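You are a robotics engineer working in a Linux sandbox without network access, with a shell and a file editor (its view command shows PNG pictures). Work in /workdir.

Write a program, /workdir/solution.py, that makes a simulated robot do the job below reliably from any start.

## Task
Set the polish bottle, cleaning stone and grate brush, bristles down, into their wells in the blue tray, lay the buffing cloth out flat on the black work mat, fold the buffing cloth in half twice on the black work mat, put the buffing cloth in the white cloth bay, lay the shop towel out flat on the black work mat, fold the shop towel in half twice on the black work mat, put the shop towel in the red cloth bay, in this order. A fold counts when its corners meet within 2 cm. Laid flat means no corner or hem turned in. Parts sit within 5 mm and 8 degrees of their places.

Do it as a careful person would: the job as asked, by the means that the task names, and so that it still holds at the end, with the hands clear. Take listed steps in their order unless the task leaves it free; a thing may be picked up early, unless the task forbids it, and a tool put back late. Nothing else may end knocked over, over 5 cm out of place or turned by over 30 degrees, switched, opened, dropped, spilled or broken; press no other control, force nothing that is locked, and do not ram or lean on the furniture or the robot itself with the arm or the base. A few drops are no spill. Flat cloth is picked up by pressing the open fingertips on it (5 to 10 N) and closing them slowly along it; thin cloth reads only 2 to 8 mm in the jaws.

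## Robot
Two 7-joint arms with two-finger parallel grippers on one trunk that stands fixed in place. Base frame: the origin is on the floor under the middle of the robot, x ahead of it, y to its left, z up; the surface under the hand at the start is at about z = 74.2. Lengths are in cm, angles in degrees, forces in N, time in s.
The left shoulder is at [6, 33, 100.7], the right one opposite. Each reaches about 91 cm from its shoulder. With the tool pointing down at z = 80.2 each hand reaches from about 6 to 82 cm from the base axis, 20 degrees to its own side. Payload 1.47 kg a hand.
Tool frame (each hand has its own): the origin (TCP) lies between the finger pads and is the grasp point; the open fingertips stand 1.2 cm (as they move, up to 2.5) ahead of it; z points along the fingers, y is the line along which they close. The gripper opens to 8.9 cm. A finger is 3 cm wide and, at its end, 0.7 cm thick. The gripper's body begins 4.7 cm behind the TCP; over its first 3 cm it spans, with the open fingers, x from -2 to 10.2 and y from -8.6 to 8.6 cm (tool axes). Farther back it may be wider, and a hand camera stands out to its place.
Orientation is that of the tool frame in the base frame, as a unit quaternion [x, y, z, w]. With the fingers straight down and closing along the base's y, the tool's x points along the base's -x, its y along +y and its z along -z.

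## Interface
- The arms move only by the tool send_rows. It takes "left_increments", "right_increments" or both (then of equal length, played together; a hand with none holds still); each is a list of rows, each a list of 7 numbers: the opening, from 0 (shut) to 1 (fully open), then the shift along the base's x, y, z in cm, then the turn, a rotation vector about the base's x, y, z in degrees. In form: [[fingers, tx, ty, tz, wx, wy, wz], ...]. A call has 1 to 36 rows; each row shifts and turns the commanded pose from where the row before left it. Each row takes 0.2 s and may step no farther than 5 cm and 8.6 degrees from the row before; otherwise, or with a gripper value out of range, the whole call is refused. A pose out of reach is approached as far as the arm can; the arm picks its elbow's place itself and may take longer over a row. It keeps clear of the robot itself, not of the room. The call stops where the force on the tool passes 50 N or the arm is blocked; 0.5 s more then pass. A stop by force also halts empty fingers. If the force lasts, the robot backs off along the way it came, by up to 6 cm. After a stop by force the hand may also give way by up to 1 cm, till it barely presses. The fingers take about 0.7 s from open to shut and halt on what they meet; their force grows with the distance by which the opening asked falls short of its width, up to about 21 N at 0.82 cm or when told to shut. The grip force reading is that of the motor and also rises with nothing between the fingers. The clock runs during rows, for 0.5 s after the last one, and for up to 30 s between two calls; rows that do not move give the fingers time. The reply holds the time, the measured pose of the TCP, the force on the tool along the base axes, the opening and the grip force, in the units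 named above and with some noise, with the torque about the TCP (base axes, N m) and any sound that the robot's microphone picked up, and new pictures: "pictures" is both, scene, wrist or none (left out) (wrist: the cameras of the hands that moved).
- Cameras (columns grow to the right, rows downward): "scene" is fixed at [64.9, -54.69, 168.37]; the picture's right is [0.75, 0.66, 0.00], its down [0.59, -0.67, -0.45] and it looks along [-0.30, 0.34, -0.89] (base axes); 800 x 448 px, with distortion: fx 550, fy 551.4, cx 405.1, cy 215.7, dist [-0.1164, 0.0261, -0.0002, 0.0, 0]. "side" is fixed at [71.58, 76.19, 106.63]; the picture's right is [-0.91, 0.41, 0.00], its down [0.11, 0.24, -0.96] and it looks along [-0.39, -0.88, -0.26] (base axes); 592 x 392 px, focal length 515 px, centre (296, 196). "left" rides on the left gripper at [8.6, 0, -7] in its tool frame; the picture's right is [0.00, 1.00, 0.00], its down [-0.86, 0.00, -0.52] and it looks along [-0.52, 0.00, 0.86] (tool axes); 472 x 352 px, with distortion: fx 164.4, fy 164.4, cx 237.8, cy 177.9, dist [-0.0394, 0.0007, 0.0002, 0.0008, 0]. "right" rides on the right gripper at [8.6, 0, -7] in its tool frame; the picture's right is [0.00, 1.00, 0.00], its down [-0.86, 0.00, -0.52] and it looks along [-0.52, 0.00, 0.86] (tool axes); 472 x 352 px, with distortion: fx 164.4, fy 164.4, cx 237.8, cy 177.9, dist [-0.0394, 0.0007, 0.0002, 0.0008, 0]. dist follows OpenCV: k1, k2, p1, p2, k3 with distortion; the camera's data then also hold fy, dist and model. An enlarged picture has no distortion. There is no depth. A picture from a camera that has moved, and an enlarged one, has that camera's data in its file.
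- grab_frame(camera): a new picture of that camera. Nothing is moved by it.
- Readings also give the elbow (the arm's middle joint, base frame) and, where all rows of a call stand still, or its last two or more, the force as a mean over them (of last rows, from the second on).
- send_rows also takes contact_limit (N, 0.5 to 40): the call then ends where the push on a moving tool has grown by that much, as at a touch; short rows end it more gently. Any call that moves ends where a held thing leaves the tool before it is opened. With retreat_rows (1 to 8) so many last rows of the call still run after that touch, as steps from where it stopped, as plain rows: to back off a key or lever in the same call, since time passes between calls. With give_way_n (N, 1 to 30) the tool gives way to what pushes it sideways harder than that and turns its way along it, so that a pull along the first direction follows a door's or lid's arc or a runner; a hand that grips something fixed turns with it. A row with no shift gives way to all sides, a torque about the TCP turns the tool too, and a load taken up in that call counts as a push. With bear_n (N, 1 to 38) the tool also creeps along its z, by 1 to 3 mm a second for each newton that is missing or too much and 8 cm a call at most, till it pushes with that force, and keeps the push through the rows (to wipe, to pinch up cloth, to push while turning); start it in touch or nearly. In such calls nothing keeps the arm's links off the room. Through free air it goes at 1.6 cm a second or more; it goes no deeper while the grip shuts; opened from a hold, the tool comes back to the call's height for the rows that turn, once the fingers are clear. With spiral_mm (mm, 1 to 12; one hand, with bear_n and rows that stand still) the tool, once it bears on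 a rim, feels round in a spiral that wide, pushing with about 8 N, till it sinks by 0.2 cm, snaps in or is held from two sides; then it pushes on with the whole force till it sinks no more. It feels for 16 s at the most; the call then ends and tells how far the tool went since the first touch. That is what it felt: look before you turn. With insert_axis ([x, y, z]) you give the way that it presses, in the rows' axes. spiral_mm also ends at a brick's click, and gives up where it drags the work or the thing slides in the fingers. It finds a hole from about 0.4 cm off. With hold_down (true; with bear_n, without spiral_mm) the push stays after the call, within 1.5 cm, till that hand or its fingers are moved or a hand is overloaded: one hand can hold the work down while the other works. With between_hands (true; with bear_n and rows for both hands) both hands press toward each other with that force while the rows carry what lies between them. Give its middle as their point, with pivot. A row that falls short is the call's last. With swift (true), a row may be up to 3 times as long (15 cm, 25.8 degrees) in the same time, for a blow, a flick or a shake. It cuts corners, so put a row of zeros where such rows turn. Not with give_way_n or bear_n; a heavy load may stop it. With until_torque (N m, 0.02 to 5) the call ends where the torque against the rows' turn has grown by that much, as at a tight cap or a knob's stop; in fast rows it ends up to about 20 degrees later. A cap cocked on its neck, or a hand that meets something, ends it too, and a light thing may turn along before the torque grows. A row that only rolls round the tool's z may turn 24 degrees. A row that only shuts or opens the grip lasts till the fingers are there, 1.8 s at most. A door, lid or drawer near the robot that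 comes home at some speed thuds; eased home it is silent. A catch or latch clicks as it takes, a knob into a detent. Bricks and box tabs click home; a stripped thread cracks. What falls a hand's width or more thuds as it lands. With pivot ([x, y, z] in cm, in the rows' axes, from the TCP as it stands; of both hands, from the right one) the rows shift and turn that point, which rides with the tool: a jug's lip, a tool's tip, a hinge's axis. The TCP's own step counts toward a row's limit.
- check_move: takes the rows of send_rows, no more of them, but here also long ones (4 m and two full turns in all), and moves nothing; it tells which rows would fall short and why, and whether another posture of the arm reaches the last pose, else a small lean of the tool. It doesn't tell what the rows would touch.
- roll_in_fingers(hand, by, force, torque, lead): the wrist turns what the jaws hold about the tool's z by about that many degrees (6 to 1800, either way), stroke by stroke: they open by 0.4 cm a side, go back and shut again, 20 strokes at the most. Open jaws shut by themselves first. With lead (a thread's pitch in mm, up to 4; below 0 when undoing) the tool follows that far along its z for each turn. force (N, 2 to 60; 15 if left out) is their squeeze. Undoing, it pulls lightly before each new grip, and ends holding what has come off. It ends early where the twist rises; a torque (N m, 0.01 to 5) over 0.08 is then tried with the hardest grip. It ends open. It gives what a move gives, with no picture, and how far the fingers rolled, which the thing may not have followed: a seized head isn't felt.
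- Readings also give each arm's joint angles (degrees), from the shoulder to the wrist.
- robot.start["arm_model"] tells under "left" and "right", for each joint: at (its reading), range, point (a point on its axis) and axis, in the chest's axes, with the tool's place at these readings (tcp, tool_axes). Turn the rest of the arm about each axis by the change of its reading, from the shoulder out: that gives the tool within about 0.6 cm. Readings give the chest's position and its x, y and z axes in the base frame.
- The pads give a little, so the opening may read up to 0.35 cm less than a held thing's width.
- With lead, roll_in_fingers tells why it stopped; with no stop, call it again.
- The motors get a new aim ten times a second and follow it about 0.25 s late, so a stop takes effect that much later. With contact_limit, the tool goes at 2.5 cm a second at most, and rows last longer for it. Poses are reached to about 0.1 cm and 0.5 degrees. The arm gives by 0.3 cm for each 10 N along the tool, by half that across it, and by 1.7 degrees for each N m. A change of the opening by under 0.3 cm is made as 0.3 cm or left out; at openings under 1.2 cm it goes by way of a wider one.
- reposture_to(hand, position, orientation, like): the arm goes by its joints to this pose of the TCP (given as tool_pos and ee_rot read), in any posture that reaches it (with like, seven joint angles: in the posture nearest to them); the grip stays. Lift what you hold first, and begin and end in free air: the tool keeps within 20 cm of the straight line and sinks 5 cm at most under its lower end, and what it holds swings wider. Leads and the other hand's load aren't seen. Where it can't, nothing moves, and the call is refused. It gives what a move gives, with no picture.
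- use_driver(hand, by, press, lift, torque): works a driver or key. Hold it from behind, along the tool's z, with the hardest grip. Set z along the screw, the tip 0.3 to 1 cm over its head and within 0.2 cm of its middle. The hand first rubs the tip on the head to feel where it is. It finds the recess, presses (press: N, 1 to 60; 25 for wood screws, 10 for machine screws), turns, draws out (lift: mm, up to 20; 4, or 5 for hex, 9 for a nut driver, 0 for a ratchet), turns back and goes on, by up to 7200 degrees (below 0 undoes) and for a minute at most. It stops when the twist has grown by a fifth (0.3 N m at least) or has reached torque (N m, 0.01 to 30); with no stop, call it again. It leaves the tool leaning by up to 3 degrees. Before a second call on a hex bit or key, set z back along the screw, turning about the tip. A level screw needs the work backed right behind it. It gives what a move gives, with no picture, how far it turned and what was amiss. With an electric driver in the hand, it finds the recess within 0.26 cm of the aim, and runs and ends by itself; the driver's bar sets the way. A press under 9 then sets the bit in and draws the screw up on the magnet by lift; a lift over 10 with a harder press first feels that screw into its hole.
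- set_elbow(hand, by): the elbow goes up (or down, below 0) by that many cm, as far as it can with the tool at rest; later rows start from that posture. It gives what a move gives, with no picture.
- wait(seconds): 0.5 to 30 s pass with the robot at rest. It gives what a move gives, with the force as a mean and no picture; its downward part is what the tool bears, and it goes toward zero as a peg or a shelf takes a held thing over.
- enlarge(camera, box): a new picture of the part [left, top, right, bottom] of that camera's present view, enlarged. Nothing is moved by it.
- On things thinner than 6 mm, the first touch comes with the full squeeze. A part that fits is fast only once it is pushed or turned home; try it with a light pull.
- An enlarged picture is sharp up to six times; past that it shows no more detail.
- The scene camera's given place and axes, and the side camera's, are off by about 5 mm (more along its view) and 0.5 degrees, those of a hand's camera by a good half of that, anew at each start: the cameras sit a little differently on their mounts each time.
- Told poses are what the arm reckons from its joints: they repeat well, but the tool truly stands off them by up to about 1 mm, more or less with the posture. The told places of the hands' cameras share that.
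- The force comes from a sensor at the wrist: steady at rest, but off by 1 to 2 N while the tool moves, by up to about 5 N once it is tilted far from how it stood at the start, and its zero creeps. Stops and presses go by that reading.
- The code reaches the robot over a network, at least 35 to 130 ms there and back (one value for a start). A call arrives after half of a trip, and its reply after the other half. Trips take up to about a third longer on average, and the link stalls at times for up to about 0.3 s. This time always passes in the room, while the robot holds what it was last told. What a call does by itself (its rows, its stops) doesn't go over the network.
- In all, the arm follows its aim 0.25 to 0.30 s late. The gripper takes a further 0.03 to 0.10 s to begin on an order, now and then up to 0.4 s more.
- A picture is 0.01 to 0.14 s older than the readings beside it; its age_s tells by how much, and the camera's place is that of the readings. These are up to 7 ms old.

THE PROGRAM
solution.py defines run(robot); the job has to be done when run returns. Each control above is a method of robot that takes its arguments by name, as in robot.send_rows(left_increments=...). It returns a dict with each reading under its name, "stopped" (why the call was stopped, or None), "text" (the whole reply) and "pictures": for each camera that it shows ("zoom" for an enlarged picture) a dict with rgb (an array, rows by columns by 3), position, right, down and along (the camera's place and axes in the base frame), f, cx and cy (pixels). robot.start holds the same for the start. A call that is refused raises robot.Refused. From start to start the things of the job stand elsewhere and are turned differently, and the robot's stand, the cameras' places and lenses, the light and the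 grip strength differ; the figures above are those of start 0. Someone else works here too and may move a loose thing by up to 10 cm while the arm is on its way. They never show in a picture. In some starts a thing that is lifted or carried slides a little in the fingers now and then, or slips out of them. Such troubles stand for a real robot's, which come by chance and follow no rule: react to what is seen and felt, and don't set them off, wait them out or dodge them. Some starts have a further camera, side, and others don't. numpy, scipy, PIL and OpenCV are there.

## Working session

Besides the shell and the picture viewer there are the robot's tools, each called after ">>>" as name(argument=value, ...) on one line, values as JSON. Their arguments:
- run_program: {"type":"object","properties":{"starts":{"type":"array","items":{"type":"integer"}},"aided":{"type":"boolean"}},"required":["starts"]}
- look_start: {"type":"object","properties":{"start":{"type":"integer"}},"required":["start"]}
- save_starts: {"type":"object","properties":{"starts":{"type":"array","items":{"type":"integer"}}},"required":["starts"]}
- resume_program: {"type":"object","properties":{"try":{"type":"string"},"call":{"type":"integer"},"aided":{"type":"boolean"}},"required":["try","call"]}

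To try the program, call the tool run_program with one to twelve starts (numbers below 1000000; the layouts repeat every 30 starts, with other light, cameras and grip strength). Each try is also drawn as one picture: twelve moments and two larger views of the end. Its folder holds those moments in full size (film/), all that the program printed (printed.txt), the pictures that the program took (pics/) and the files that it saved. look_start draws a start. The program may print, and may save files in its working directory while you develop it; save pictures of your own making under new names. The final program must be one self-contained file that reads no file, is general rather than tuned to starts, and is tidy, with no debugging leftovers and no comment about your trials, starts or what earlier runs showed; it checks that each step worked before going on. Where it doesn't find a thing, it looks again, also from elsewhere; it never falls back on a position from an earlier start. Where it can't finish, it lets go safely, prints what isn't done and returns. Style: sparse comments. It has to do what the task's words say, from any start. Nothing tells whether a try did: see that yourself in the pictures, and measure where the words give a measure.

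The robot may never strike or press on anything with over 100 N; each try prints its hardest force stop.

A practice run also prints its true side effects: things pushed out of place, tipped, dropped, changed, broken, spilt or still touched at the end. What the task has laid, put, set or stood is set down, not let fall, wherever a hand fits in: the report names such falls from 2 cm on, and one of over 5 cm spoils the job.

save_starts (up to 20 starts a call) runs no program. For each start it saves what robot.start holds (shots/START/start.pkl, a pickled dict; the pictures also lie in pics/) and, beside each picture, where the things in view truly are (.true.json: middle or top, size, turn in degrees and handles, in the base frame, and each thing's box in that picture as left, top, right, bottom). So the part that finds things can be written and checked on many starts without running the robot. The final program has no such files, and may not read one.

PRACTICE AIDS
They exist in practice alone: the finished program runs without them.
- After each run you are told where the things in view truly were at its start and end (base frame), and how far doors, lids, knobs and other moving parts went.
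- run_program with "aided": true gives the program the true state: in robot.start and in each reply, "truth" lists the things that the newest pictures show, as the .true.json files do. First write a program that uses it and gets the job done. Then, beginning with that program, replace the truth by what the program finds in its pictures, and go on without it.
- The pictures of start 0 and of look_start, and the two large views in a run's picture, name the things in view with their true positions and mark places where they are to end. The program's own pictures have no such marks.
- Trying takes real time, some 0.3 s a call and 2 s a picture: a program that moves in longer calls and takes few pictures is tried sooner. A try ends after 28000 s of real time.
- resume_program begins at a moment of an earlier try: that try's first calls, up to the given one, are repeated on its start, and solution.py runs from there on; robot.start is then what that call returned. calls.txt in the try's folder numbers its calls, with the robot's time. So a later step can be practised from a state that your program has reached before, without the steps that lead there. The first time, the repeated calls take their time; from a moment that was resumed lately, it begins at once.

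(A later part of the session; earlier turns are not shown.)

View /workdir/view/m.png

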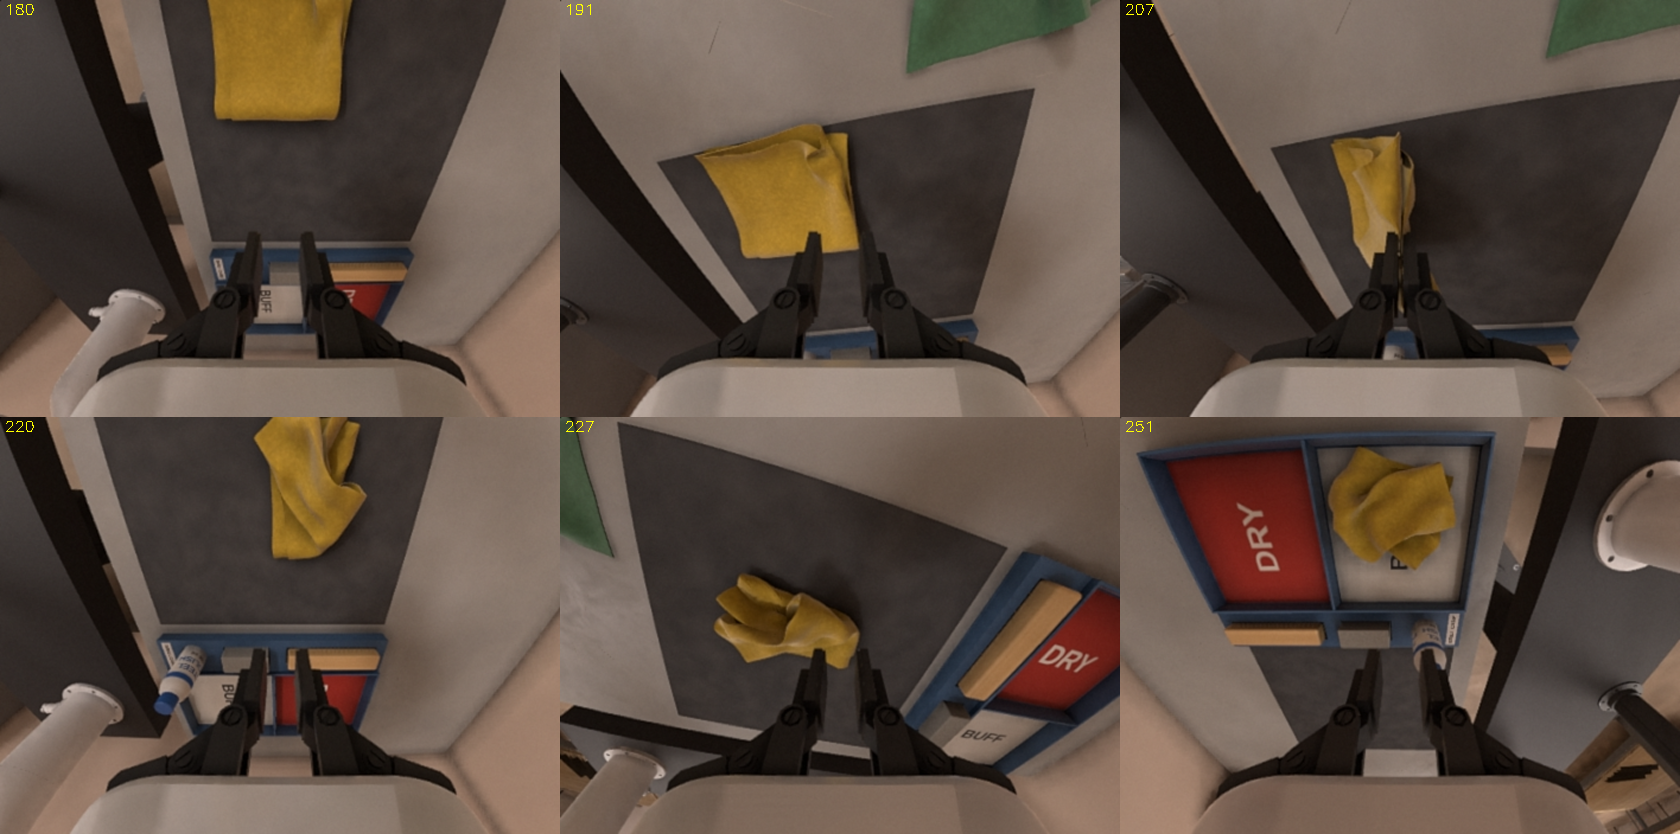

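```bash
cd /workdir; wc -l src/*.py solution.py; cat src/p6_cloth.py | sed -n 1,420p
```

```text
    45 src/p0_head.py
   270 src/p1_vision.py
    54 src/p2_things.py
   151 src/p3_body.py
   363 src/p4_parts.py
   163 src/p5_sheets.py
   619 src/p6_cloth.py
    20 src/p9_run.py
  1668 solution.py
  3353 total


# ---------------------------------------------------------------- handling cloth

INSET = 1.7
NEAR = {'right': NEAR_RIGHT, 'left': NEAR_LEFT}
# Paths of the hands: distance along the way, height, lean.
TRAIL = ((-12, 101.5, 0), (5.6, 84, 10), (9.6, 79.3, 28), (10.2, 77.1, 35))
FLIP = ((20.8, 83.5, 0), (15.9, 86.5, 0), (9.9, 85, 5), (6, 80.5, 12), (2.3, 78.3, 12))
LIFT_OFF = ((1.5, 81.4, 20), (5, 85.9, 5), (9, 88.9, 0), (10, 93.4, 0), (10, 104, 0))
SLIDE_IN = ((4, 99, 30), (11.5, 95, 30), (10.5, 91, 30), (4, 86.5, 30), (-.5, 82.5, 30), (-6.7, 77.8, 30))
# How the hands lean in the second fold; and the leans and skews of a scoop at the packet's right and far crease.
LEANS = {'left': -14, 'right': 12}
SLANTS = (((35, 0),), ((30, 9), (29, 12), (27, 14), (25, 16)))
# A packet's layers, from the top: how far their corners follow a stroke, and how high they stand.
FOLLOW, RISE = (.75, .5, .25, 0), (1.4, 1.1, .3, 0)


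class Grip:
    """A pinch at a cloth's edge: the inner finger rests on the cloth, the outer one sweeps the edge toward it."""

    def __init__(self, edge, out, yaw, layers=1, bite=BITE - .1, lean=0):
        self.edge, self.out, self.yaw, self.layers, self.bite, self.lean = edge, out, yaw, layers, bite, lean
        self.widths = np.linspace(bite + 1.3, .7, 10)

    def pose(self, width, lean, inward, height, finger):
        """The station that has the tip of the inner (1) or outer (-1) finger so far inward of the edge, and so high."""
        _, across, along = tool_axes(self.yaw, -self.out * lean).T
        tip = vec(self.edge - self.out * inward, MAT + height)
        place = tip - along * finger_reach(width) + finger * across * np.sign(across[:2] @ self.out) * width / 2
        return dict(to=place, yaw=self.yaw, lean=-self.out * lean, width=width)

    def station(self, width, above=0):
        """The hand leans just enough for the outer finger to reach the mat beside the cloth."""
        drop, steepest = (.11, 2.5) if self.layers == 1 else (.19, 6)
        return self.pose(width, min(np.degrees(drop / (width + .7)), steepest), self.bite, drop - .1 + above, 1)

    def under(self, inward, width, above=0):
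        return self.pose(width, self.lean, inward, .05 + .7 * np.sin(np.radians(self.lean)) + above, -1)

    def sweep(self):
        stations = [self.station(width) for width in self.widths]
        return [dict(rows=3)] + [dict(by=(b['to'] - a['to']) * (1, 1, 0), lean=b['lean'], width=b['width']) for a, b in zip(stations, stations[1:])]


class Folder(Bench):
    def __init__(self, robot):
        super().__init__(robot)
        self.cloth = self.last_seen = self.flat = None
        self.doubts = 0

    def work_spot(self):
        """Where the middle of a spread cloth is best: on the mat, in easy reach, and away from the bottle."""
        x, y = self.mat.place[:2]
        spot = vec(np.clip(47, x - np.interp(x, (51, 55), (1, 2.3)), x + 1.6), y + 2.2)
        return spot - (.6, 0) if spare_reach('left', vec(spot - (0, CLOTH / 2), MAT)) < 3 else spot

    def see(self, views, around):
        low = np.maximum(around - 26, self.mat.place[:2] - (23, 50))
        high = np.minimum(around + 26, self.mat.place[:2] + (40, 59))
        return find_sheet(self.cloth, views, Grid(low, high, .15), MAT + .1)

    def look_over(self, around, height):
        x, y = np.clip(around[0], 40, 56), around[1]
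        if y > self.mat.place[1] + 12:
            self.make_way('left')
            goals = {'left': (vec(x, y, height + 8), 270)}
        elif y < self.mat.place[1] - 20:
            goals = {'right': (vec(max(around[0], 34), y + 6, height), -270)}
        else:
            y = max(y, self.mat.place[1] - 8)
            goals = {'left': (vec(x, y + 12, height), 270), 'right': (vec(x, y - 12, height), -90)}
        self.fly(goals, 92 if len(goals) == 1 else 90)
        return [self.look(hand) for hand in goals]

    def inspect(self):
        """The cloth's whole outline, sought first where it was last known to be."""
        mat = self.mat.place[:2]
        for around in (self.last_seen, mat + (0, 34), mat, mat + (14, 36), mat + (0, 18), mat - (0, 15)):
            views = []
            for height in (94, 97, 100):
                views = views + self.look_over(around, height)
                sheet = self.see(views, around)
                if not sheet:
                    break
                around = self.last_seen = sheet.centre
                if sheet.is_whole:
                    return sheet
        raise Trouble(f'the {self.cloth.name} is not to be found')

    def close_up(self, corner, ways):
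        """An enlarged picture, by the right hand's camera from straight above, of a corner with these ways out."""
        spot = corner - 2 * ways.sum(0)
        yaw = -90 if spot[1] > self.tray.place[1] + 9 else -270
        self.fly({'right': (vec(np.clip(spot[0], 32, 62), spot[1] + 8.6 * toward(yaw)[1], 92), yaw)}, 90)
        pixel = np.clip(self.look('right').project(vec(spot, MAT + 1))[0], (62, 46), (410, 306))
        box = [int(v) for v in vec(pixel - (62, 46), pixel + (62, 46))]
        view = View(self.call_camera('enlarge', 'right', box=box), self.mounts['right'])
        HOOK(self, 'close', 'right', corner, ways)
        return view

    def lower_corner(self, sheet, k):
        """Where a near corner of the bottom layer is: as on the flat cloth, unless that has been moved."""
        return self.flat.corners[k] if norm(self.flat.corners[k] - sheet.corners[k]) < 3 else sheet.corners[k]

    def aim(self, sheet, grips_on, is_held=False):
        """Hovers over the grips that grips_on names for an outline, and returns them as seen from there."""
        grips = grips_on(sheet)
        if len(grips) > 1 and norm(grips['left'].edge - grips['right'].edge) < 18:
            raise Trouble('there is no room for both hands on the cloth')
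        self.fly({h: (vec(g.station(4)['to'][:2], 86), g.yaw) for h, g in grips.items()}, 86)
        closer = self.see(sheet.views + [self.look(h) for h in grips], sheet.centre)
        if closer and max(norm(grips[h].edge - g.edge) for h, g in grips_on(closer).items()) < 1.5 + is_held + 2 * self.doubts:
            self.doubts = 0
            return grips_on(closer)
        if not is_held:
            self.doubts += 1
            raise Trouble('the cloth is not where it was')
        return grips

    def pinch(self, grips, force=6):
        self.move({h: [g.station(g.widths[0], above) for above in (4, .8)] for h, g in grips.items()})
        self.move({h: [dict(g.station(g.widths[0], .25), rows=2), dict(rows=1)] for h, g in grips.items()})
        self.move({h: g.sweep() for h, g in grips.items()}, bear_n=force, may_empty=True)
        self.move({h: [dict(by=-(.04 + .03 * force) * self.axes(h)[:, 2], rows=2)] for h in grips}, may_empty=True)
        self.shut(list(grips))

    def shut(self, hands, thickest=FULL_WIDTH):
        """Shuts the jaws hard: on soft cloth they may halt early, and then need a new run at it."""
        loose = hands
        for again in range(4):
            if again:
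                self.move({h: [dict(width=self.opening(h) + .4)] for h in loose}, may_empty=True)
            self.move({h: [dict(width=0)] for h in loose}, may_empty=True)
            loose = [h for h in loose if self.now[h + '_gripper_force'] < 11 or self.opening(h) > thickest]
            if not loose:
                break

    def check_pinch(self, hands):
        if any(self.opening(h) < .08 or self.width[h] > 0 for h in hands):
            raise Trouble('the cloth is not in the fingers')

    def corner_grip(self, sheet, side, end, yaw):
        """The grip on that side of the outline, as near to its first (0) or second (1) corner as the mat's edge allows."""
        out = sheet.outs[side]
        places = [sheet.corners[(side + end) % 4] + leftward(out) * inset * (1 - 2 * end) for inset in INSET + np.arange(0, 4, .3)]
        grips = [Grip(sheet.edge(place, out), out, yaw + wrap(bearing(out) + 90 - yaw, 180)) for place in places]
        return min(grips, key=lambda grip: self.astride(grip, 1))

    def astride(self, grip, axis):
        """Whether the fingers would work across the mat's near or far edge (0), or across its right or left one (1)."""
        feet = grip.edge + rectangle(5.5, 3.2, (-1.25, 0)) @ (grip.out, leftward(grip.out))
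        return len(set(np.abs((feet - self.mat.place[:2]) @ self.mat.axes[:2, axis]) < MAT_RIM[0][axis])) > 1

    def far_grips(self, sheet):
        return {'right': self.corner_grip(sheet, 1, 0, -90), 'left': self.corner_grip(sheet, 1, 1, 270)}

    def take_far_hem(self, sheet, give):
        """Lifts the far hem a little, and returns how far to the left of its middle the hands hold it."""
        grips, out = self.aim(sheet, self.far_grips), sheet.outs[1]
        self.pinch(grips)
        self.check_pinch(HANDS)
        self.move({h: [dict(by=vec(-out * give, 3))] for h in HANDS}, step=2)
        lopsided = (grips['left'].edge + grips['right'].edge - sheet.corners[FAR_RIGHT] - sheet.corners[FAR_LEFT]) @ leftward(out) / 2
        return lopsided * (abs(lopsided) > .25)

    def tighten(self, most):
        """Draws the hem between the hands straight, and returns half their distance."""
        along = unit(self.place('left') - self.place('right'))
        self.move({h: [dict(by=SIDE[h] * along * most / 2, rows=int(most / .25))] for h in HANDS}, contact_limit=2)
        pull = (self.force('right') - self.force('left')) @ along / 2
        self.move({h: [dict(by=-SIDE[h] * along * np.clip((pull - .5) * .04, 0, .3), rows=2)] for h in HANDS})
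        self.check_pinch(HANDS)
        return norm(self.place('left') - self.place('right')) / 2

    def carry_hem(self, half, stations, **options):
        """Moves the hem between the hands through stations of its middle, its outward bearing, and a lean along that."""
        paths = {h: [] for h in HANDS}
        for middle, angle, lean in stations:
            for h, yaw in zip(HANDS, (270, -90)):
                place = middle + vec(leftward(toward(angle)), 0) * SIDE[h] * half
                paths[h].append(dict(to=place, yaw=yaw + angle, lean=toward(angle) * lean + reaching_lean(h, place) * (place[2] > 85)))
        self.move(paths, **options)
        self.check_pinch(HANDS)

    def press(self, strokes, shift=None, layers=1, lean=(0, 0), **options):
        """Shut fingers come down on the cloth along their stations, press on it, and draw it along."""
        paths = {}
        for h, (way, yaw) in strokes.items():
            axes = tool_axes(yaw, lean)
            tip = axes[:, 2] * finger_reach(0) - UP * (np.abs(axes[2, :2]) @ (1.5, .7))
            paths[h] = [dict(to=vec(xy, MAT - .1 + .1 * layers + up) - tip, yaw=yaw, lean=lean, width=0, rows=2) for xy, up in way]
        self.move({h: [dict(path[0], z=80)] + path for h, path in paths.items()}, may_empty=True)
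        self.move({h: [dict(rows=2)] + ([dict(by=vec(shift[h], 0), rows=int(2 * norm(shift[h])) + 1)] if shift else []) for h in strokes},
                  bear_n=3, may_empty=True, **options)

    def press_drag(self, strokes, *how):
        self.press(strokes, *how)
        self.move({h: [dict(by=.6 * UP, rows=2), dict(z=80)] for h in strokes}, may_empty=True)

    def slip_off(self, hands):
        self.move({h: [dict(width=1.8, rows=2), dict(by=-3 * self.axes(h)[:, 2], rows=2), dict(z=82, lean=(0, 0))] for h in hands}, may_empty=True)

    def shortfall(self, sheet):
        return -spare_reach('right', self.far_grips(sheet)['right'].station(4)['to'])

    def fetch(self, sheet, need):
        """Draws the far hem so much nearer with a left fingertip on a corner; it must not cross the mat's edge."""
        self.make_way('left')
        need, (x, y) = need + 1.5, self.mat.place[:2]
        left_lags = bearing(sheet.outs[1]) < -12 and sheet.tips[NEAR_LEFT][0] > max(34, x - 15)
        k, side = (NEAR_LEFT, 2) if left_lags else (NEAR_RIGHT, 0)
        spot = sheet.tips[k] - vec(1.1, 1.7) @ sheet.ways_out(k)
        nearest = max(29, x - (20 if spot[1] > y + 18.3 else 16))
        shift = vec(max(nearest - spot[0], sheet.sides[side] - CLOTH - min(need / .6, 10)), min(y + 21.5 - sheet.rim[:, 1].min(), 0))
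        if shift[0] > -3:
            spot = sheet.corners[FAR_RIGHT] - 2.2 * (sheet.outs[0] + sheet.outs[1])
            aside = np.clip(sheet.corners[FAR_RIGHT][1] - y - 18, 0, need / .75)
            shift = -vec(np.clip((need - aside * .75) / .6, 0, max(sheet.sides[0] - 19.5, 2)), aside)
        self.fly({'left': (vec(spot, 86), 270)}, 86)
        self.press_drag({'left': ([(spot, 0)], 270)}, {'left': shift})
        self.last_seen = sheet.centre + shift / 2

    def spread(self, sheet, aside):
        """Lifts the cloth by its far corners till it hangs free, and lays it out trailing."""
        lopsided = self.take_far_hem(sheet, 1)
        half = self.tighten(3)
        spot = self.last_seen = self.work_spot() + (0, aside + lopsided - self.cloth.drift + .5 * (self.room_on_mat(sheet.centre) < 3))
        middle, angle = (self.place('left') + self.place('right')) / 2, bearing(self.place('left') - self.place('right')) - 90
        self.carry_hem(half, [(vec(max(middle[0] - 10, 36), middle[1] - 2, 104), angle, 0), (vec(max(spot[0] - 17, 27.5), spot[1], 104), 0, 0)], step=3)
        self.carry_hem(half, [(vec(spot + (x, 0), z), 0, lean) for x, z, lean in TRAIL], step=2)
        self.slip_off(HANDS)

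    def unroll(self, sheet, turned_in):
        """Brushes far corners outward, just above the cloth, to open what lies turned over there."""
        paths, low = {}, MAT + finger_reach(0) + .2
        for k, missing in turned_in.items():
            h, way = 'right' if k == FAR_RIGHT else 'left', unit(missing)
            middle = sheet.corners[k] - leftward(way) * (vec(1.2, 1.8) @ sheet.ways_out(k) @ leftward(way))
            start, end = middle - way * (norm(missing) + 2.2), middle + way * (norm(missing) - .3)
            end = end - way * max(1.6 - self.room_on_mat(end), 0)
            yaw = wrist_yaw(h, middle, bearing(way) + 90, 180, 90 + 180 * SIDE[h])
            paths[h] = [dict(to=vec(start, low + .8), yaw=yaw, lean=(0, 0), width=0), dict(z=low, rows=3), dict(rows=1),
                        dict(to=vec(end, low), rows=10), dict(by=UP, rows=2), dict(z=82)]
        self.fly({h: (path[0]['to'] + 5 * UP, path[0]['yaw']) for h, path in paths.items()}, 86)
        self.move(paths, may_empty=True)

    def iron(self, sheet):
        """Presses out the arch that the pinch leaves along the far hem, and takes up the slack at the near corners."""
        out = sheet.outs[1]
        for marks in ((.065, .66), (.34, .935)):
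            edges = [sheet.edge(sheet.corners[FAR_RIGHT] + leftward(out) * mark * sheet.sides[1], out) for mark in marks]
            self.press_drag({h: ([(edge - out * inward, up) for inward, up in ((.7, 1.6), (1.2, .7), (1.5, .15))], yaw + bearing(out))
                             for h, yaw, edge in zip(('right', 'left'), (-90, 270), edges)})
        self.draw_back(sheet, 1.6)

    def draw_near_corners(self, sheet, shifts):
        """Draws near corners along with a fingertip each, as far as the mat goes."""
        strokes, axes = {}, self.mat.axes[:2, :2]
        for h in shifts:
            spot = sheet.corners[NEAR[h]] - 2 * sheet.ways_out(NEAR[h]).sum(0)
            strokes[h] = [(spot, .15)], 90 + 180 * SIDE[h] + bearing(sheet.outs[1])
            start = (spot - self.mat.place[:2]) @ axes
            limit = np.maximum(MAT_RIM[0] - 1.5, np.abs(start))
            shifts[h] = axes @ (np.clip(start + shifts[h] @ axes, -limit, limit) - start)
        self.fly({h: (vec(way[0][0], 80), yaw) for h, (way, yaw) in strokes.items()}, 80)
        self.press_drag(strokes, shifts)

    def draw_back(self, sheet, length):
        """Draws the near corners toward the robot and a little apart; one that lags far, all the way into line with the far hem."""
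        out, shifts = sheet.outs[1], {}
        for h, far in (('right', FAR_RIGHT), ('left', FAR_LEFT)):
            lag = sheet.corners[far] - out * CLOTH - sheet.corners[NEAR[h]]
            shifts[h] = .4 * SIDE[h] * leftward(out) + (unit(lag) * min(norm(lag) + .8, 7) if -lag @ out > 1.8 else -length * out)
        self.draw_near_corners(sheet, shifts)

    def untuck(self, sheet, hands):
        """Rolls near corners off what is turned under there, by drawing them inward."""
        self.draw_near_corners(sheet, {h: -sheet.ways_out(NEAR[h]).sum(0) * min(1.6 * sheet.gaps[NEAR[h]], 3.5) for h in hands})

    def draw_out(self, sheet):
        """Draws the slack out of the near hem where it lags most."""
        (lag, edge), out = sheet.bow(), sheet.outs[3]
        hand, spot = 'left' if edge[1] > sheet.centre[1] else 'right', edge - 1.3 * out
        yaw = 90 + 180 * SIDE[hand] + bearing(-out)
        self.fly({hand: (vec(spot, 80), yaw)}, 80)
        self.press_drag({hand: ([(spot, .15)], yaw)}, {hand: out * (lag - .3)})

    def crimp(self, sheet):
        """Leaves a slight ridge by the near right corner, so that this layer will later rise in the pinch with the one above."""
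        grip = self.corner_grip(sheet, 0, 0, 0)
        over, wide, narrow = (grip.pose(width, 0, BITE, height, 1) for width, height in ((2.8, .8), (2.8, .1), (1.2, .1)))
        self.fly({'right': (wide['to'] + 5 * UP, grip.yaw)}, 86)
        if self.cloth.is_stiff:
            self.pinch({'right': Grip(grip.edge, grip.out, grip.yaw, 1, 1.7)})
        else:
            self.go('right', over, dict(wide, rows=3))
            self.go('right', dict(rows=3), dict(by=(narrow['to'] - wide['to']) * (1, 1, 0), width=1.2, rows=5), bear_n=6, may_empty=True)
        self.go('right', dict(by=vec(grip.out * .4, 1.5), width=1.8, rows=2), dict(z=84, lean=(0, 0)), may_empty=True)

    def smooth_off(self, ahead, strokes):
        """Lets a turned-over edge go, strokes it open with the trailing fingers by these lengths, and presses it down to these heights."""
        paths = {}
        for h, (length, height) in strokes.items():
            low = MAT + finger_reach(2.4) + height
            paths[h] = [dict(by=vec(ahead * .8, 0), width=2.4, rows=2),
                        dict(by=vec(ahead * (length - 2.2), 0), z=low + 1, lean=self.lean(h) - ahead * (self.lean(h) @ ahead), rows=3),
                        dict(by=vec(ahead * 1.2, 0), z=low + .4, rows=3), dict(by=vec(ahead * .2, 0), z=low, rows=3), dict(rows=2),
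                        dict(by=vec(ahead * .3, 1), rows=2), dict(z=82)]
        self.move(paths, may_empty=True)

    def first_fold(self, sheet):
        """Far corners onto near corners."""
        self.flat = sheet
        self.crimp(sheet)
        lopsided = self.take_far_hem(sheet, 1.5)
        half = self.tighten(1.5)
        out = sheet.outs[3]
        right, left = (np.array(self.cloth.trims) + [(0, lopsided - half), (0, lopsided + half)]) @ (-out, leftward(-out))
        goal = sheet.corners[[NEAR_LEFT, NEAR_RIGHT]].mean(0) + (right + left) / 2
        self.last_seen = goal - out * CLOTH / 4
        self.carry_hem(norm(left - right) / 2, [(vec(goal - out * s, z), bearing(left - right) - 90, lean) for s, z, lean in FLIP], step=2)
        self.smooth_off(out, {h: (3.5, .15) for h in HANDS})

    def true_up(self, sheet, play):
        """Draws the upper layer back, with two fingertips near the crease, if it stands well out over the lower one."""
        misses = {h: sheet.corners[k] - self.lower_corner(sheet, k) for h, k in NEAR.items()}
        if max(map(norm, misses.values())) < play:
            return False
        spots = {h: sheet.corners[k] - vec(9.5, 3.5) @ sheet.ways_out(k) for h, k in NEAR.items()}
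        self.fly({h: (vec(spot, 84), 90 + 180 * SIDE[h]) for h, spot in spots.items()}, 86)
        self.press_drag({h: ([(spot, 1), (spot, .3)], 90 + 180 * SIDE[h]) for h, spot in spots.items()},
                        {h: -.8 * miss + (0, .2) for h, miss in misses.items()}, 2)
        return True

    def take_right_end(self, sheet, bite):
        """Pinches both layers by the hem and by the crease, and lifts them a little. The hands lean apart, to have room so close together."""
        start, out, far = self.lower_corner(sheet, NEAR_RIGHT), sheet.outs[0], leftward(sheet.outs[0])
        self.pinch(self.aim(sheet, lambda s: {'right': Grip(s.edge(start + far * INSET, out), out, bearing(far), 2, bite)}), self.cloth.bear)
        HOOK(self, 'right')
        inset = (self.place('right')[:2] - start) @ far
        if not (.17 if self.cloth.is_stiff else .25) < self.opening('right') < 1.2:
            raise Trouble('the two layers are not both in the fingers')
        self.go('right', dict(by=vec(-far * .65, 0), z=77.3, lean=far * 15, rows=3))
        place = sheet.corners[FAR_RIGHT] - far * 3.3
        self.pinch(self.aim(sheet, lambda s: {'left': Grip(s.edge(place, out) + far * 1.5, out, bearing(far) + 180, 2, BITE)}, True), self.cloth.bear)
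        HOOK(self, 'left')
        self.check_pinch(HANDS)
        apart = (self.place('left') - self.place('right'))[:2] @ far + .5
        share = np.clip((spare_reach('left', self.place('left')) - 2) / 5, 0, 1)
        back = {h: [dict(to=self.place(h) + vec(-out * .9, .5), lean=self.lean(h))] for h in HANDS}
        self.move({'left': [dict(by=vec(-out * 1.8 + far * .6 * share, 3), lean=far * LEANS['left'] * share)],
                   'right': [dict(by=vec(-out * 1.8 + far * .1 * share, 3), lean=far * (15 - 3 * share))]}, step=2)
        if self.shows(self.place('right')[:2] + Grid((-3, 1), (4, 4), .25).xy.reshape(-1, 2) @ (far, out)) > 10:
            self.move(back, step=2, may_empty=True)
            raise Trouble('a layer has stayed on the mat')
        return {'right': inset, 'left': inset + apart}

    def second_fold(self, sheet, bite):
        """Right end onto left end. A stiff cloth is set down a little short and then brushed open."""
        from_hem = self.take_right_end(sheet, bite)
        goal, ahead, across, paths = self.lower_corner(sheet, NEAR_LEFT), sheet.outs[2], -leftward(sheet.outs[2]), {}
        for h in HANDS:
            line = goal + across * (from_hem[h] + self.cloth.setback)
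            short = (.45 + .65 * (bite - self.cloth.bite)) * (self.cloth.is_stiff and h == 'right')
            paths[h] = [dict(to=vec(line - ahead * (s + short * (CLOTH / 2 - s) / 11.6), z), yaw=bearing(across) + 180 * (h == 'left'),
                             lean=across * LEANS[h] - ahead * lean) for s, z, lean in FLIP]
        self.last_seen = sheet.centre + ahead * CLOTH / 4
        self.move(paths, step=2)
        self.check_pinch(HANDS)
        self.smooth_off(ahead, {'left': (BITE + .5, 1.2), 'right': (bite + .5, .45)})
        self.move({h: [dict(by=vec(-across * LEANS[h] / 3, 4), lean=(0, 0))] for h in HANDS})
        self.park('left')
        if self.cloth.is_stiff:
            HOOK(self, 'unbrushed')
            low = MAT + finger_reach(0) + .55
            self.go('right', *[dict(to=vec(goal + across * INSET - ahead * s, low + up), width=0, rows=rows)
                               for s, up, rows in ((6, 4, 1), (6, .2, 3), (5, 0, 2), (1.5, 0, 6), (.8, .8, 2), (.8, 4, 1))], may_empty=True)

    def shows(self, spots):
        """On how many of these spots of the mat the right hand's camera sees the cloth."""
        view = View(self.call_camera('grab_frame', 'right'), self.mounts['right'])
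        uv, seen = view.project(layers((spots, MAT + .1)))
        share = colour(self.cloth.tint, view.sample(uv[None]))[0] * seen
        SEEN(self, 'behind', share.sum(), seen.sum())
        return share.sum()

    def crease_grip(self, edge, out, slants):
        """The scoop at this edge with the first lean, and skew toward the right, that the arm reaches."""
        for lean, skew in slants:
            way = toward(bearing(out) - skew)
            if spare_reach('right', vec(edge + way * (.6 + WRIST * np.sin(np.radians(lean))), MAT)) > .3:
                break
        return Grip(edge, way, bearing(way) - 90, lean=lean)

    def scoop(self, grip):
        """One finger slides under the crease, the other comes down on it, and the jaws shut on all its layers."""
        first, last = vec(1.5, 4.5), vec(1.8, 1.3)
        for _ in range(3):
            stages = [grip.under(*stage) for stage in np.linspace(first, last, 11)]
            self.go('right', dict(stages[0], rows=6), dict(rows=1), *stages[1:], dict(rows=1), may_empty=True)
            self.go('right', dict(grip.under(last[0], .4), width=0), may_empty=True)
            if self.now['right_gripper_force'] < 11 or self.opening('right') > .55:
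                self.shut(['right'], .55)
            HOOK(self, 'closed')
            if self.opening('right') < .7:
                break
            last -= (.3, .15)

    def unhook(self, grip):
        self.go('right', dict(grip.under(1.6, 3, .2), rows=3), dict(grip.under(-1, 3, .2), rows=5), may_empty=True)

    def lift_packet(self, sheet, side):
        """Takes the packet by the crease on that side while the left hand holds it still, and lifts it till it hangs free."""
        out = sheet.outs[side]
        place = sheet.corners[NEAR_LEFT] + sheet.outs[1 - side] * 6.3 + out * CLOTH / 2
        grip = self.aim(sheet, lambda s: {'right': self.crease_grip(s.edge(place, out), out, SLANTS[side])})['right']
        self.go('right', grip.under(-1, 4.5, 5), grip.under(-.8, 4.5, .6), dict(grip.under(-.6, 4.5), rows=3))
        pin, yaw = sheet.edge(place, -out) + out * 3.9, bearing(out) + 360 - 180 * side
        self.fly({'left': (vec(pin - out * 5, 86), yaw)}, 88)
```

```bash
cd /workdir; cat src/p3_body.py; cat src/p9_run.py
```

```text
# ---------------------------------------------------------------- the arms

SHOULDER = {'left': vec(6, 33), 'right': vec(6, -33)}
SIDE = {'left': 1, 'right': -1}
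FULL_WIDTH, WRIST = 8.9, 26.7
FINGERS_DOWN = np.diag([-1., 1., -1.])


def tool_axes(yaw, lean=(0, 0)):
    """Yaw 0 has the camera toward the robot; lean is the level vector, in degrees, along which the fingers point."""
    return turn(lean[1], -lean[0], 0) @ turn(0, 0, yaw) @ FINGERS_DOWN


def finger_reach(width):
    """How far the fingertips stand ahead of the TCP."""
    return np.sqrt(5.4 ** 2 - (max(width - 1.9, 0) / 2) ** 2) - 2.88


def spare_reach(hand, place):
    """How much farther the upright tool could go from its shoulder."""
    return np.sqrt(72.3 ** 2 - max(place[2] - 77, 0) ** 2) - norm(place[:2] - SHOULDER[hand])


def reaching_lean(hand, place):
    return unit(place[:2] - SHOULDER[hand]) * np.clip((1 - spare_reach(hand, place)) / .38, 0, 35)


def wrist_yaw(hand, place, yaw, period=360, near=None):
    """The yaw, among those that differ by the period, that the wrist reaches best."""
    middle = bearing(place[:2] - SHOULDER[hand]) + SIDE[hand] * 172
    options = [yaw + k * period for k in range(-12, 13)]
    allowed = [a for a in options if abs(a - middle) < 168] or [min(options, key=lambda a: abs(a - middle))]
    return min(allowed, key=lambda a: abs(a - (middle if near is None else near)))


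class Body:
    def __init__(self, robot):
        self.robot, self.now = robot, robot.start
        self.width = {h: self.opening(h) if self.opening(h) > 5 else 0 for h in HANDS}
        self.mounts = {h: Mount() for h in HANDS}

    def place(self, hand):
        return vec(self.now[hand + '_tool_pos'])

    def axes(self, hand):
        return Rotation.from_quat(self.now[hand + '_ee_rot']).as_matrix()

    def opening(self, hand):
        return self.now[hand + '_opening']

    def force(self, hand):
        return vec(self.now[hand + '_ft_force'])

    def lean(self, hand):
        z = self.axes(hand)[:, 2]
        return unit(z[:2]) * np.degrees(np.arctan2(norm(z[:2]), -z[2]))

    def yaw(self, hand):
        lean = self.lean(hand)
        yaw = bearing(-turn(-lean[1], lean[0], 0) @ self.axes(hand)[:, 0])
        wound = bearing(self.place(hand)[:2] - SHOULDER[hand]) + SIDE[hand] * (171 + self.now[hand + '_joint angles'][6])
        return wound + wrap(yaw - wound)

    def call(self, control, **arguments):
        try:
            self.now = getattr(self.robot, control)(**arguments)
        except self.robot.Refused as refusal:
            raise Trouble(f'{control} was refused: {refusal}')
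        return self.now

    def call_camera(self, control, hand, **arguments):
        return next(iter(getattr(self.robot, control)(camera=hand, **arguments)['pictures'].values()))

    def look(self, hand):
        return View(self.call_camera('grab_frame', hand), self.mounts[hand], self.opening(hand))

    def plan(self, paths, step, spin):
        """Rows for each hand's stations, which may give: to, by, z, yaw, lean, width and the least number of rows."""
        at = {h: dict(to=self.place(h), yaw=self.yaw(h), lean=self.lean(h), width=self.width[h]) for h in paths}
        rows = {h: [] for h in paths}
        for index in range(max(map(len, paths.values()))):
            goal, count = {}, 1
            for h, path in paths.items():
                station = path[index] if index < len(path) else {}
                g = goal[h] = {key: station.get(key, value) for key, value in at[h].items()}
                g['to'], g['lean'] = vec(g['to']) + station.get('by', 0), vec(g['lean'])
                g['to'][2] = station.get('z', g['to'][2])
                swing = abs(g['yaw'] - at[h]['yaw']) + norm(g['lean'] - at[h]['lean'])
                count = max(count, station.get('rows', 1), int(np.ceil(max(norm(g['to'] - at[h]['to']) / step, swing / spin) - .02)))
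            for h, g in goal.items():
                poses = [{key: value + (g[key] - value) * k / count for key, value in at[h].items()} for k in range(count + 1)]
                for a, b in zip(poses, poses[1:]):
                    twist = Rotation.from_matrix(tool_axes(b['yaw'], b['lean']) @ tool_axes(a['yaw'], a['lean']).T)
                    rows[h].append(vec(np.clip(b['width'] / FULL_WIDTH, 0, 1), b['to'] - a['to'], twist.as_rotvec(degrees=True)).tolist())
            at = goal
        return rows, at

    def move(self, paths, step=4.5, spin=8.2, may_empty=False, **options):
        """Moves the hands together; tells whether a touch ended it, and raises Trouble for any other early end."""
        rows, goal = self.plan(paths, step, spin)
        for first in range(0, max(map(len, rows.values())), 36):
            self.call('send_rows', **{h + '_increments': r[first:first + 36] for h, r in rows.items()}, **options)
            self.width.update({h: r[first:first + 36][-1][0] * FULL_WIDTH for h, r in rows.items()})
            stop = self.now['stopped']
            if stop and 'as much as was asked' in stop:
                return True
            if stop and may_empty and 'left the tool' in stop:
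                return False
            if stop:
                raise Trouble(stop)
        free = slice(2) if 'bear_n' in options else slice(3)
        if any(norm((self.place(h) - g['to'])[free]) > 1.2 for h, g in goal.items()):
            raise Trouble('a hand fell short of its place')
        return False

    def go(self, hand, *stations, **options):
        return self.move({hand: stations}, **options)

    def raise_elbow(self, hand, play=35):
        """Brings the arm back into the upright plane through its hand: clear of the walls and of its joints' ends."""
        share = 1
        for _ in range(6):
            joints = vec(self.now[hand + '_joint angles'])
            if abs(joints[2]) < play and abs(joints[4]) < min(play, 15):
                return
            upright = vec(bearing(self.place(hand)[:2] - SHOULDER[hand]), joints[1] * np.cos(np.radians(joints[2])), 0, joints[3], 0, joints[5:])
            try:
                self.call('reposture_to', hand=hand, position=self.place(hand).tolist(), orientation=self.now[hand + '_ee_rot'],
                          like=(joints + share * (upright - joints)).tolist())
                if share == 1:
                    return
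                share = 1
            except Trouble:
                share /= 2

    def fly(self, goals, height=92):
        """Takes empty hands, over everything on the table, to their goals: a place and a yaw each."""
        paths = {}
        for h, (place, yaw) in goals.items():
            here, there = self.place(h), vec(place[:2], max(place[2], height))
            rise = vec(here[:2], max(here[2], height))
            paths[h] = [dict(to=rise, lean=reaching_lean(h, rise)), dict(to=there, yaw=yaw, lean=reaching_lean(h, there))]
            if place[2] < height:
                paths[h].append(dict(to=place, lean=reaching_lean(h, place)))
        if all(self.place(h)[2] > height - .5 for h in goals):
            paths = {h: path[1:] for h, path in paths.items()}
        self.move(paths)
        for h in goals:
            self.raise_elbow(h)




# ---------------------------------------------------------------- the job

def run(robot):
    folder, to_do = Folder(robot), list(PARTS + CLOTHS)
    try:
        views = folder.survey()
        for part in PARTS:
            folder.stow(part, views)
            to_do.remove(part)
        folder.park('right')
        folder.calibrate_left()
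        for cloth in CLOTHS:
            if not folder.pack(cloth):
                print(f'Not done: the {cloth.name} is at its bay, but does not lie in it as a neat packet.')
            to_do.remove(cloth)
    except Trouble as trouble:
        print(f'Stopped: {trouble}. Not done: {", ".join(thing.name for thing in to_do)}.')
    folder.back_off()
```

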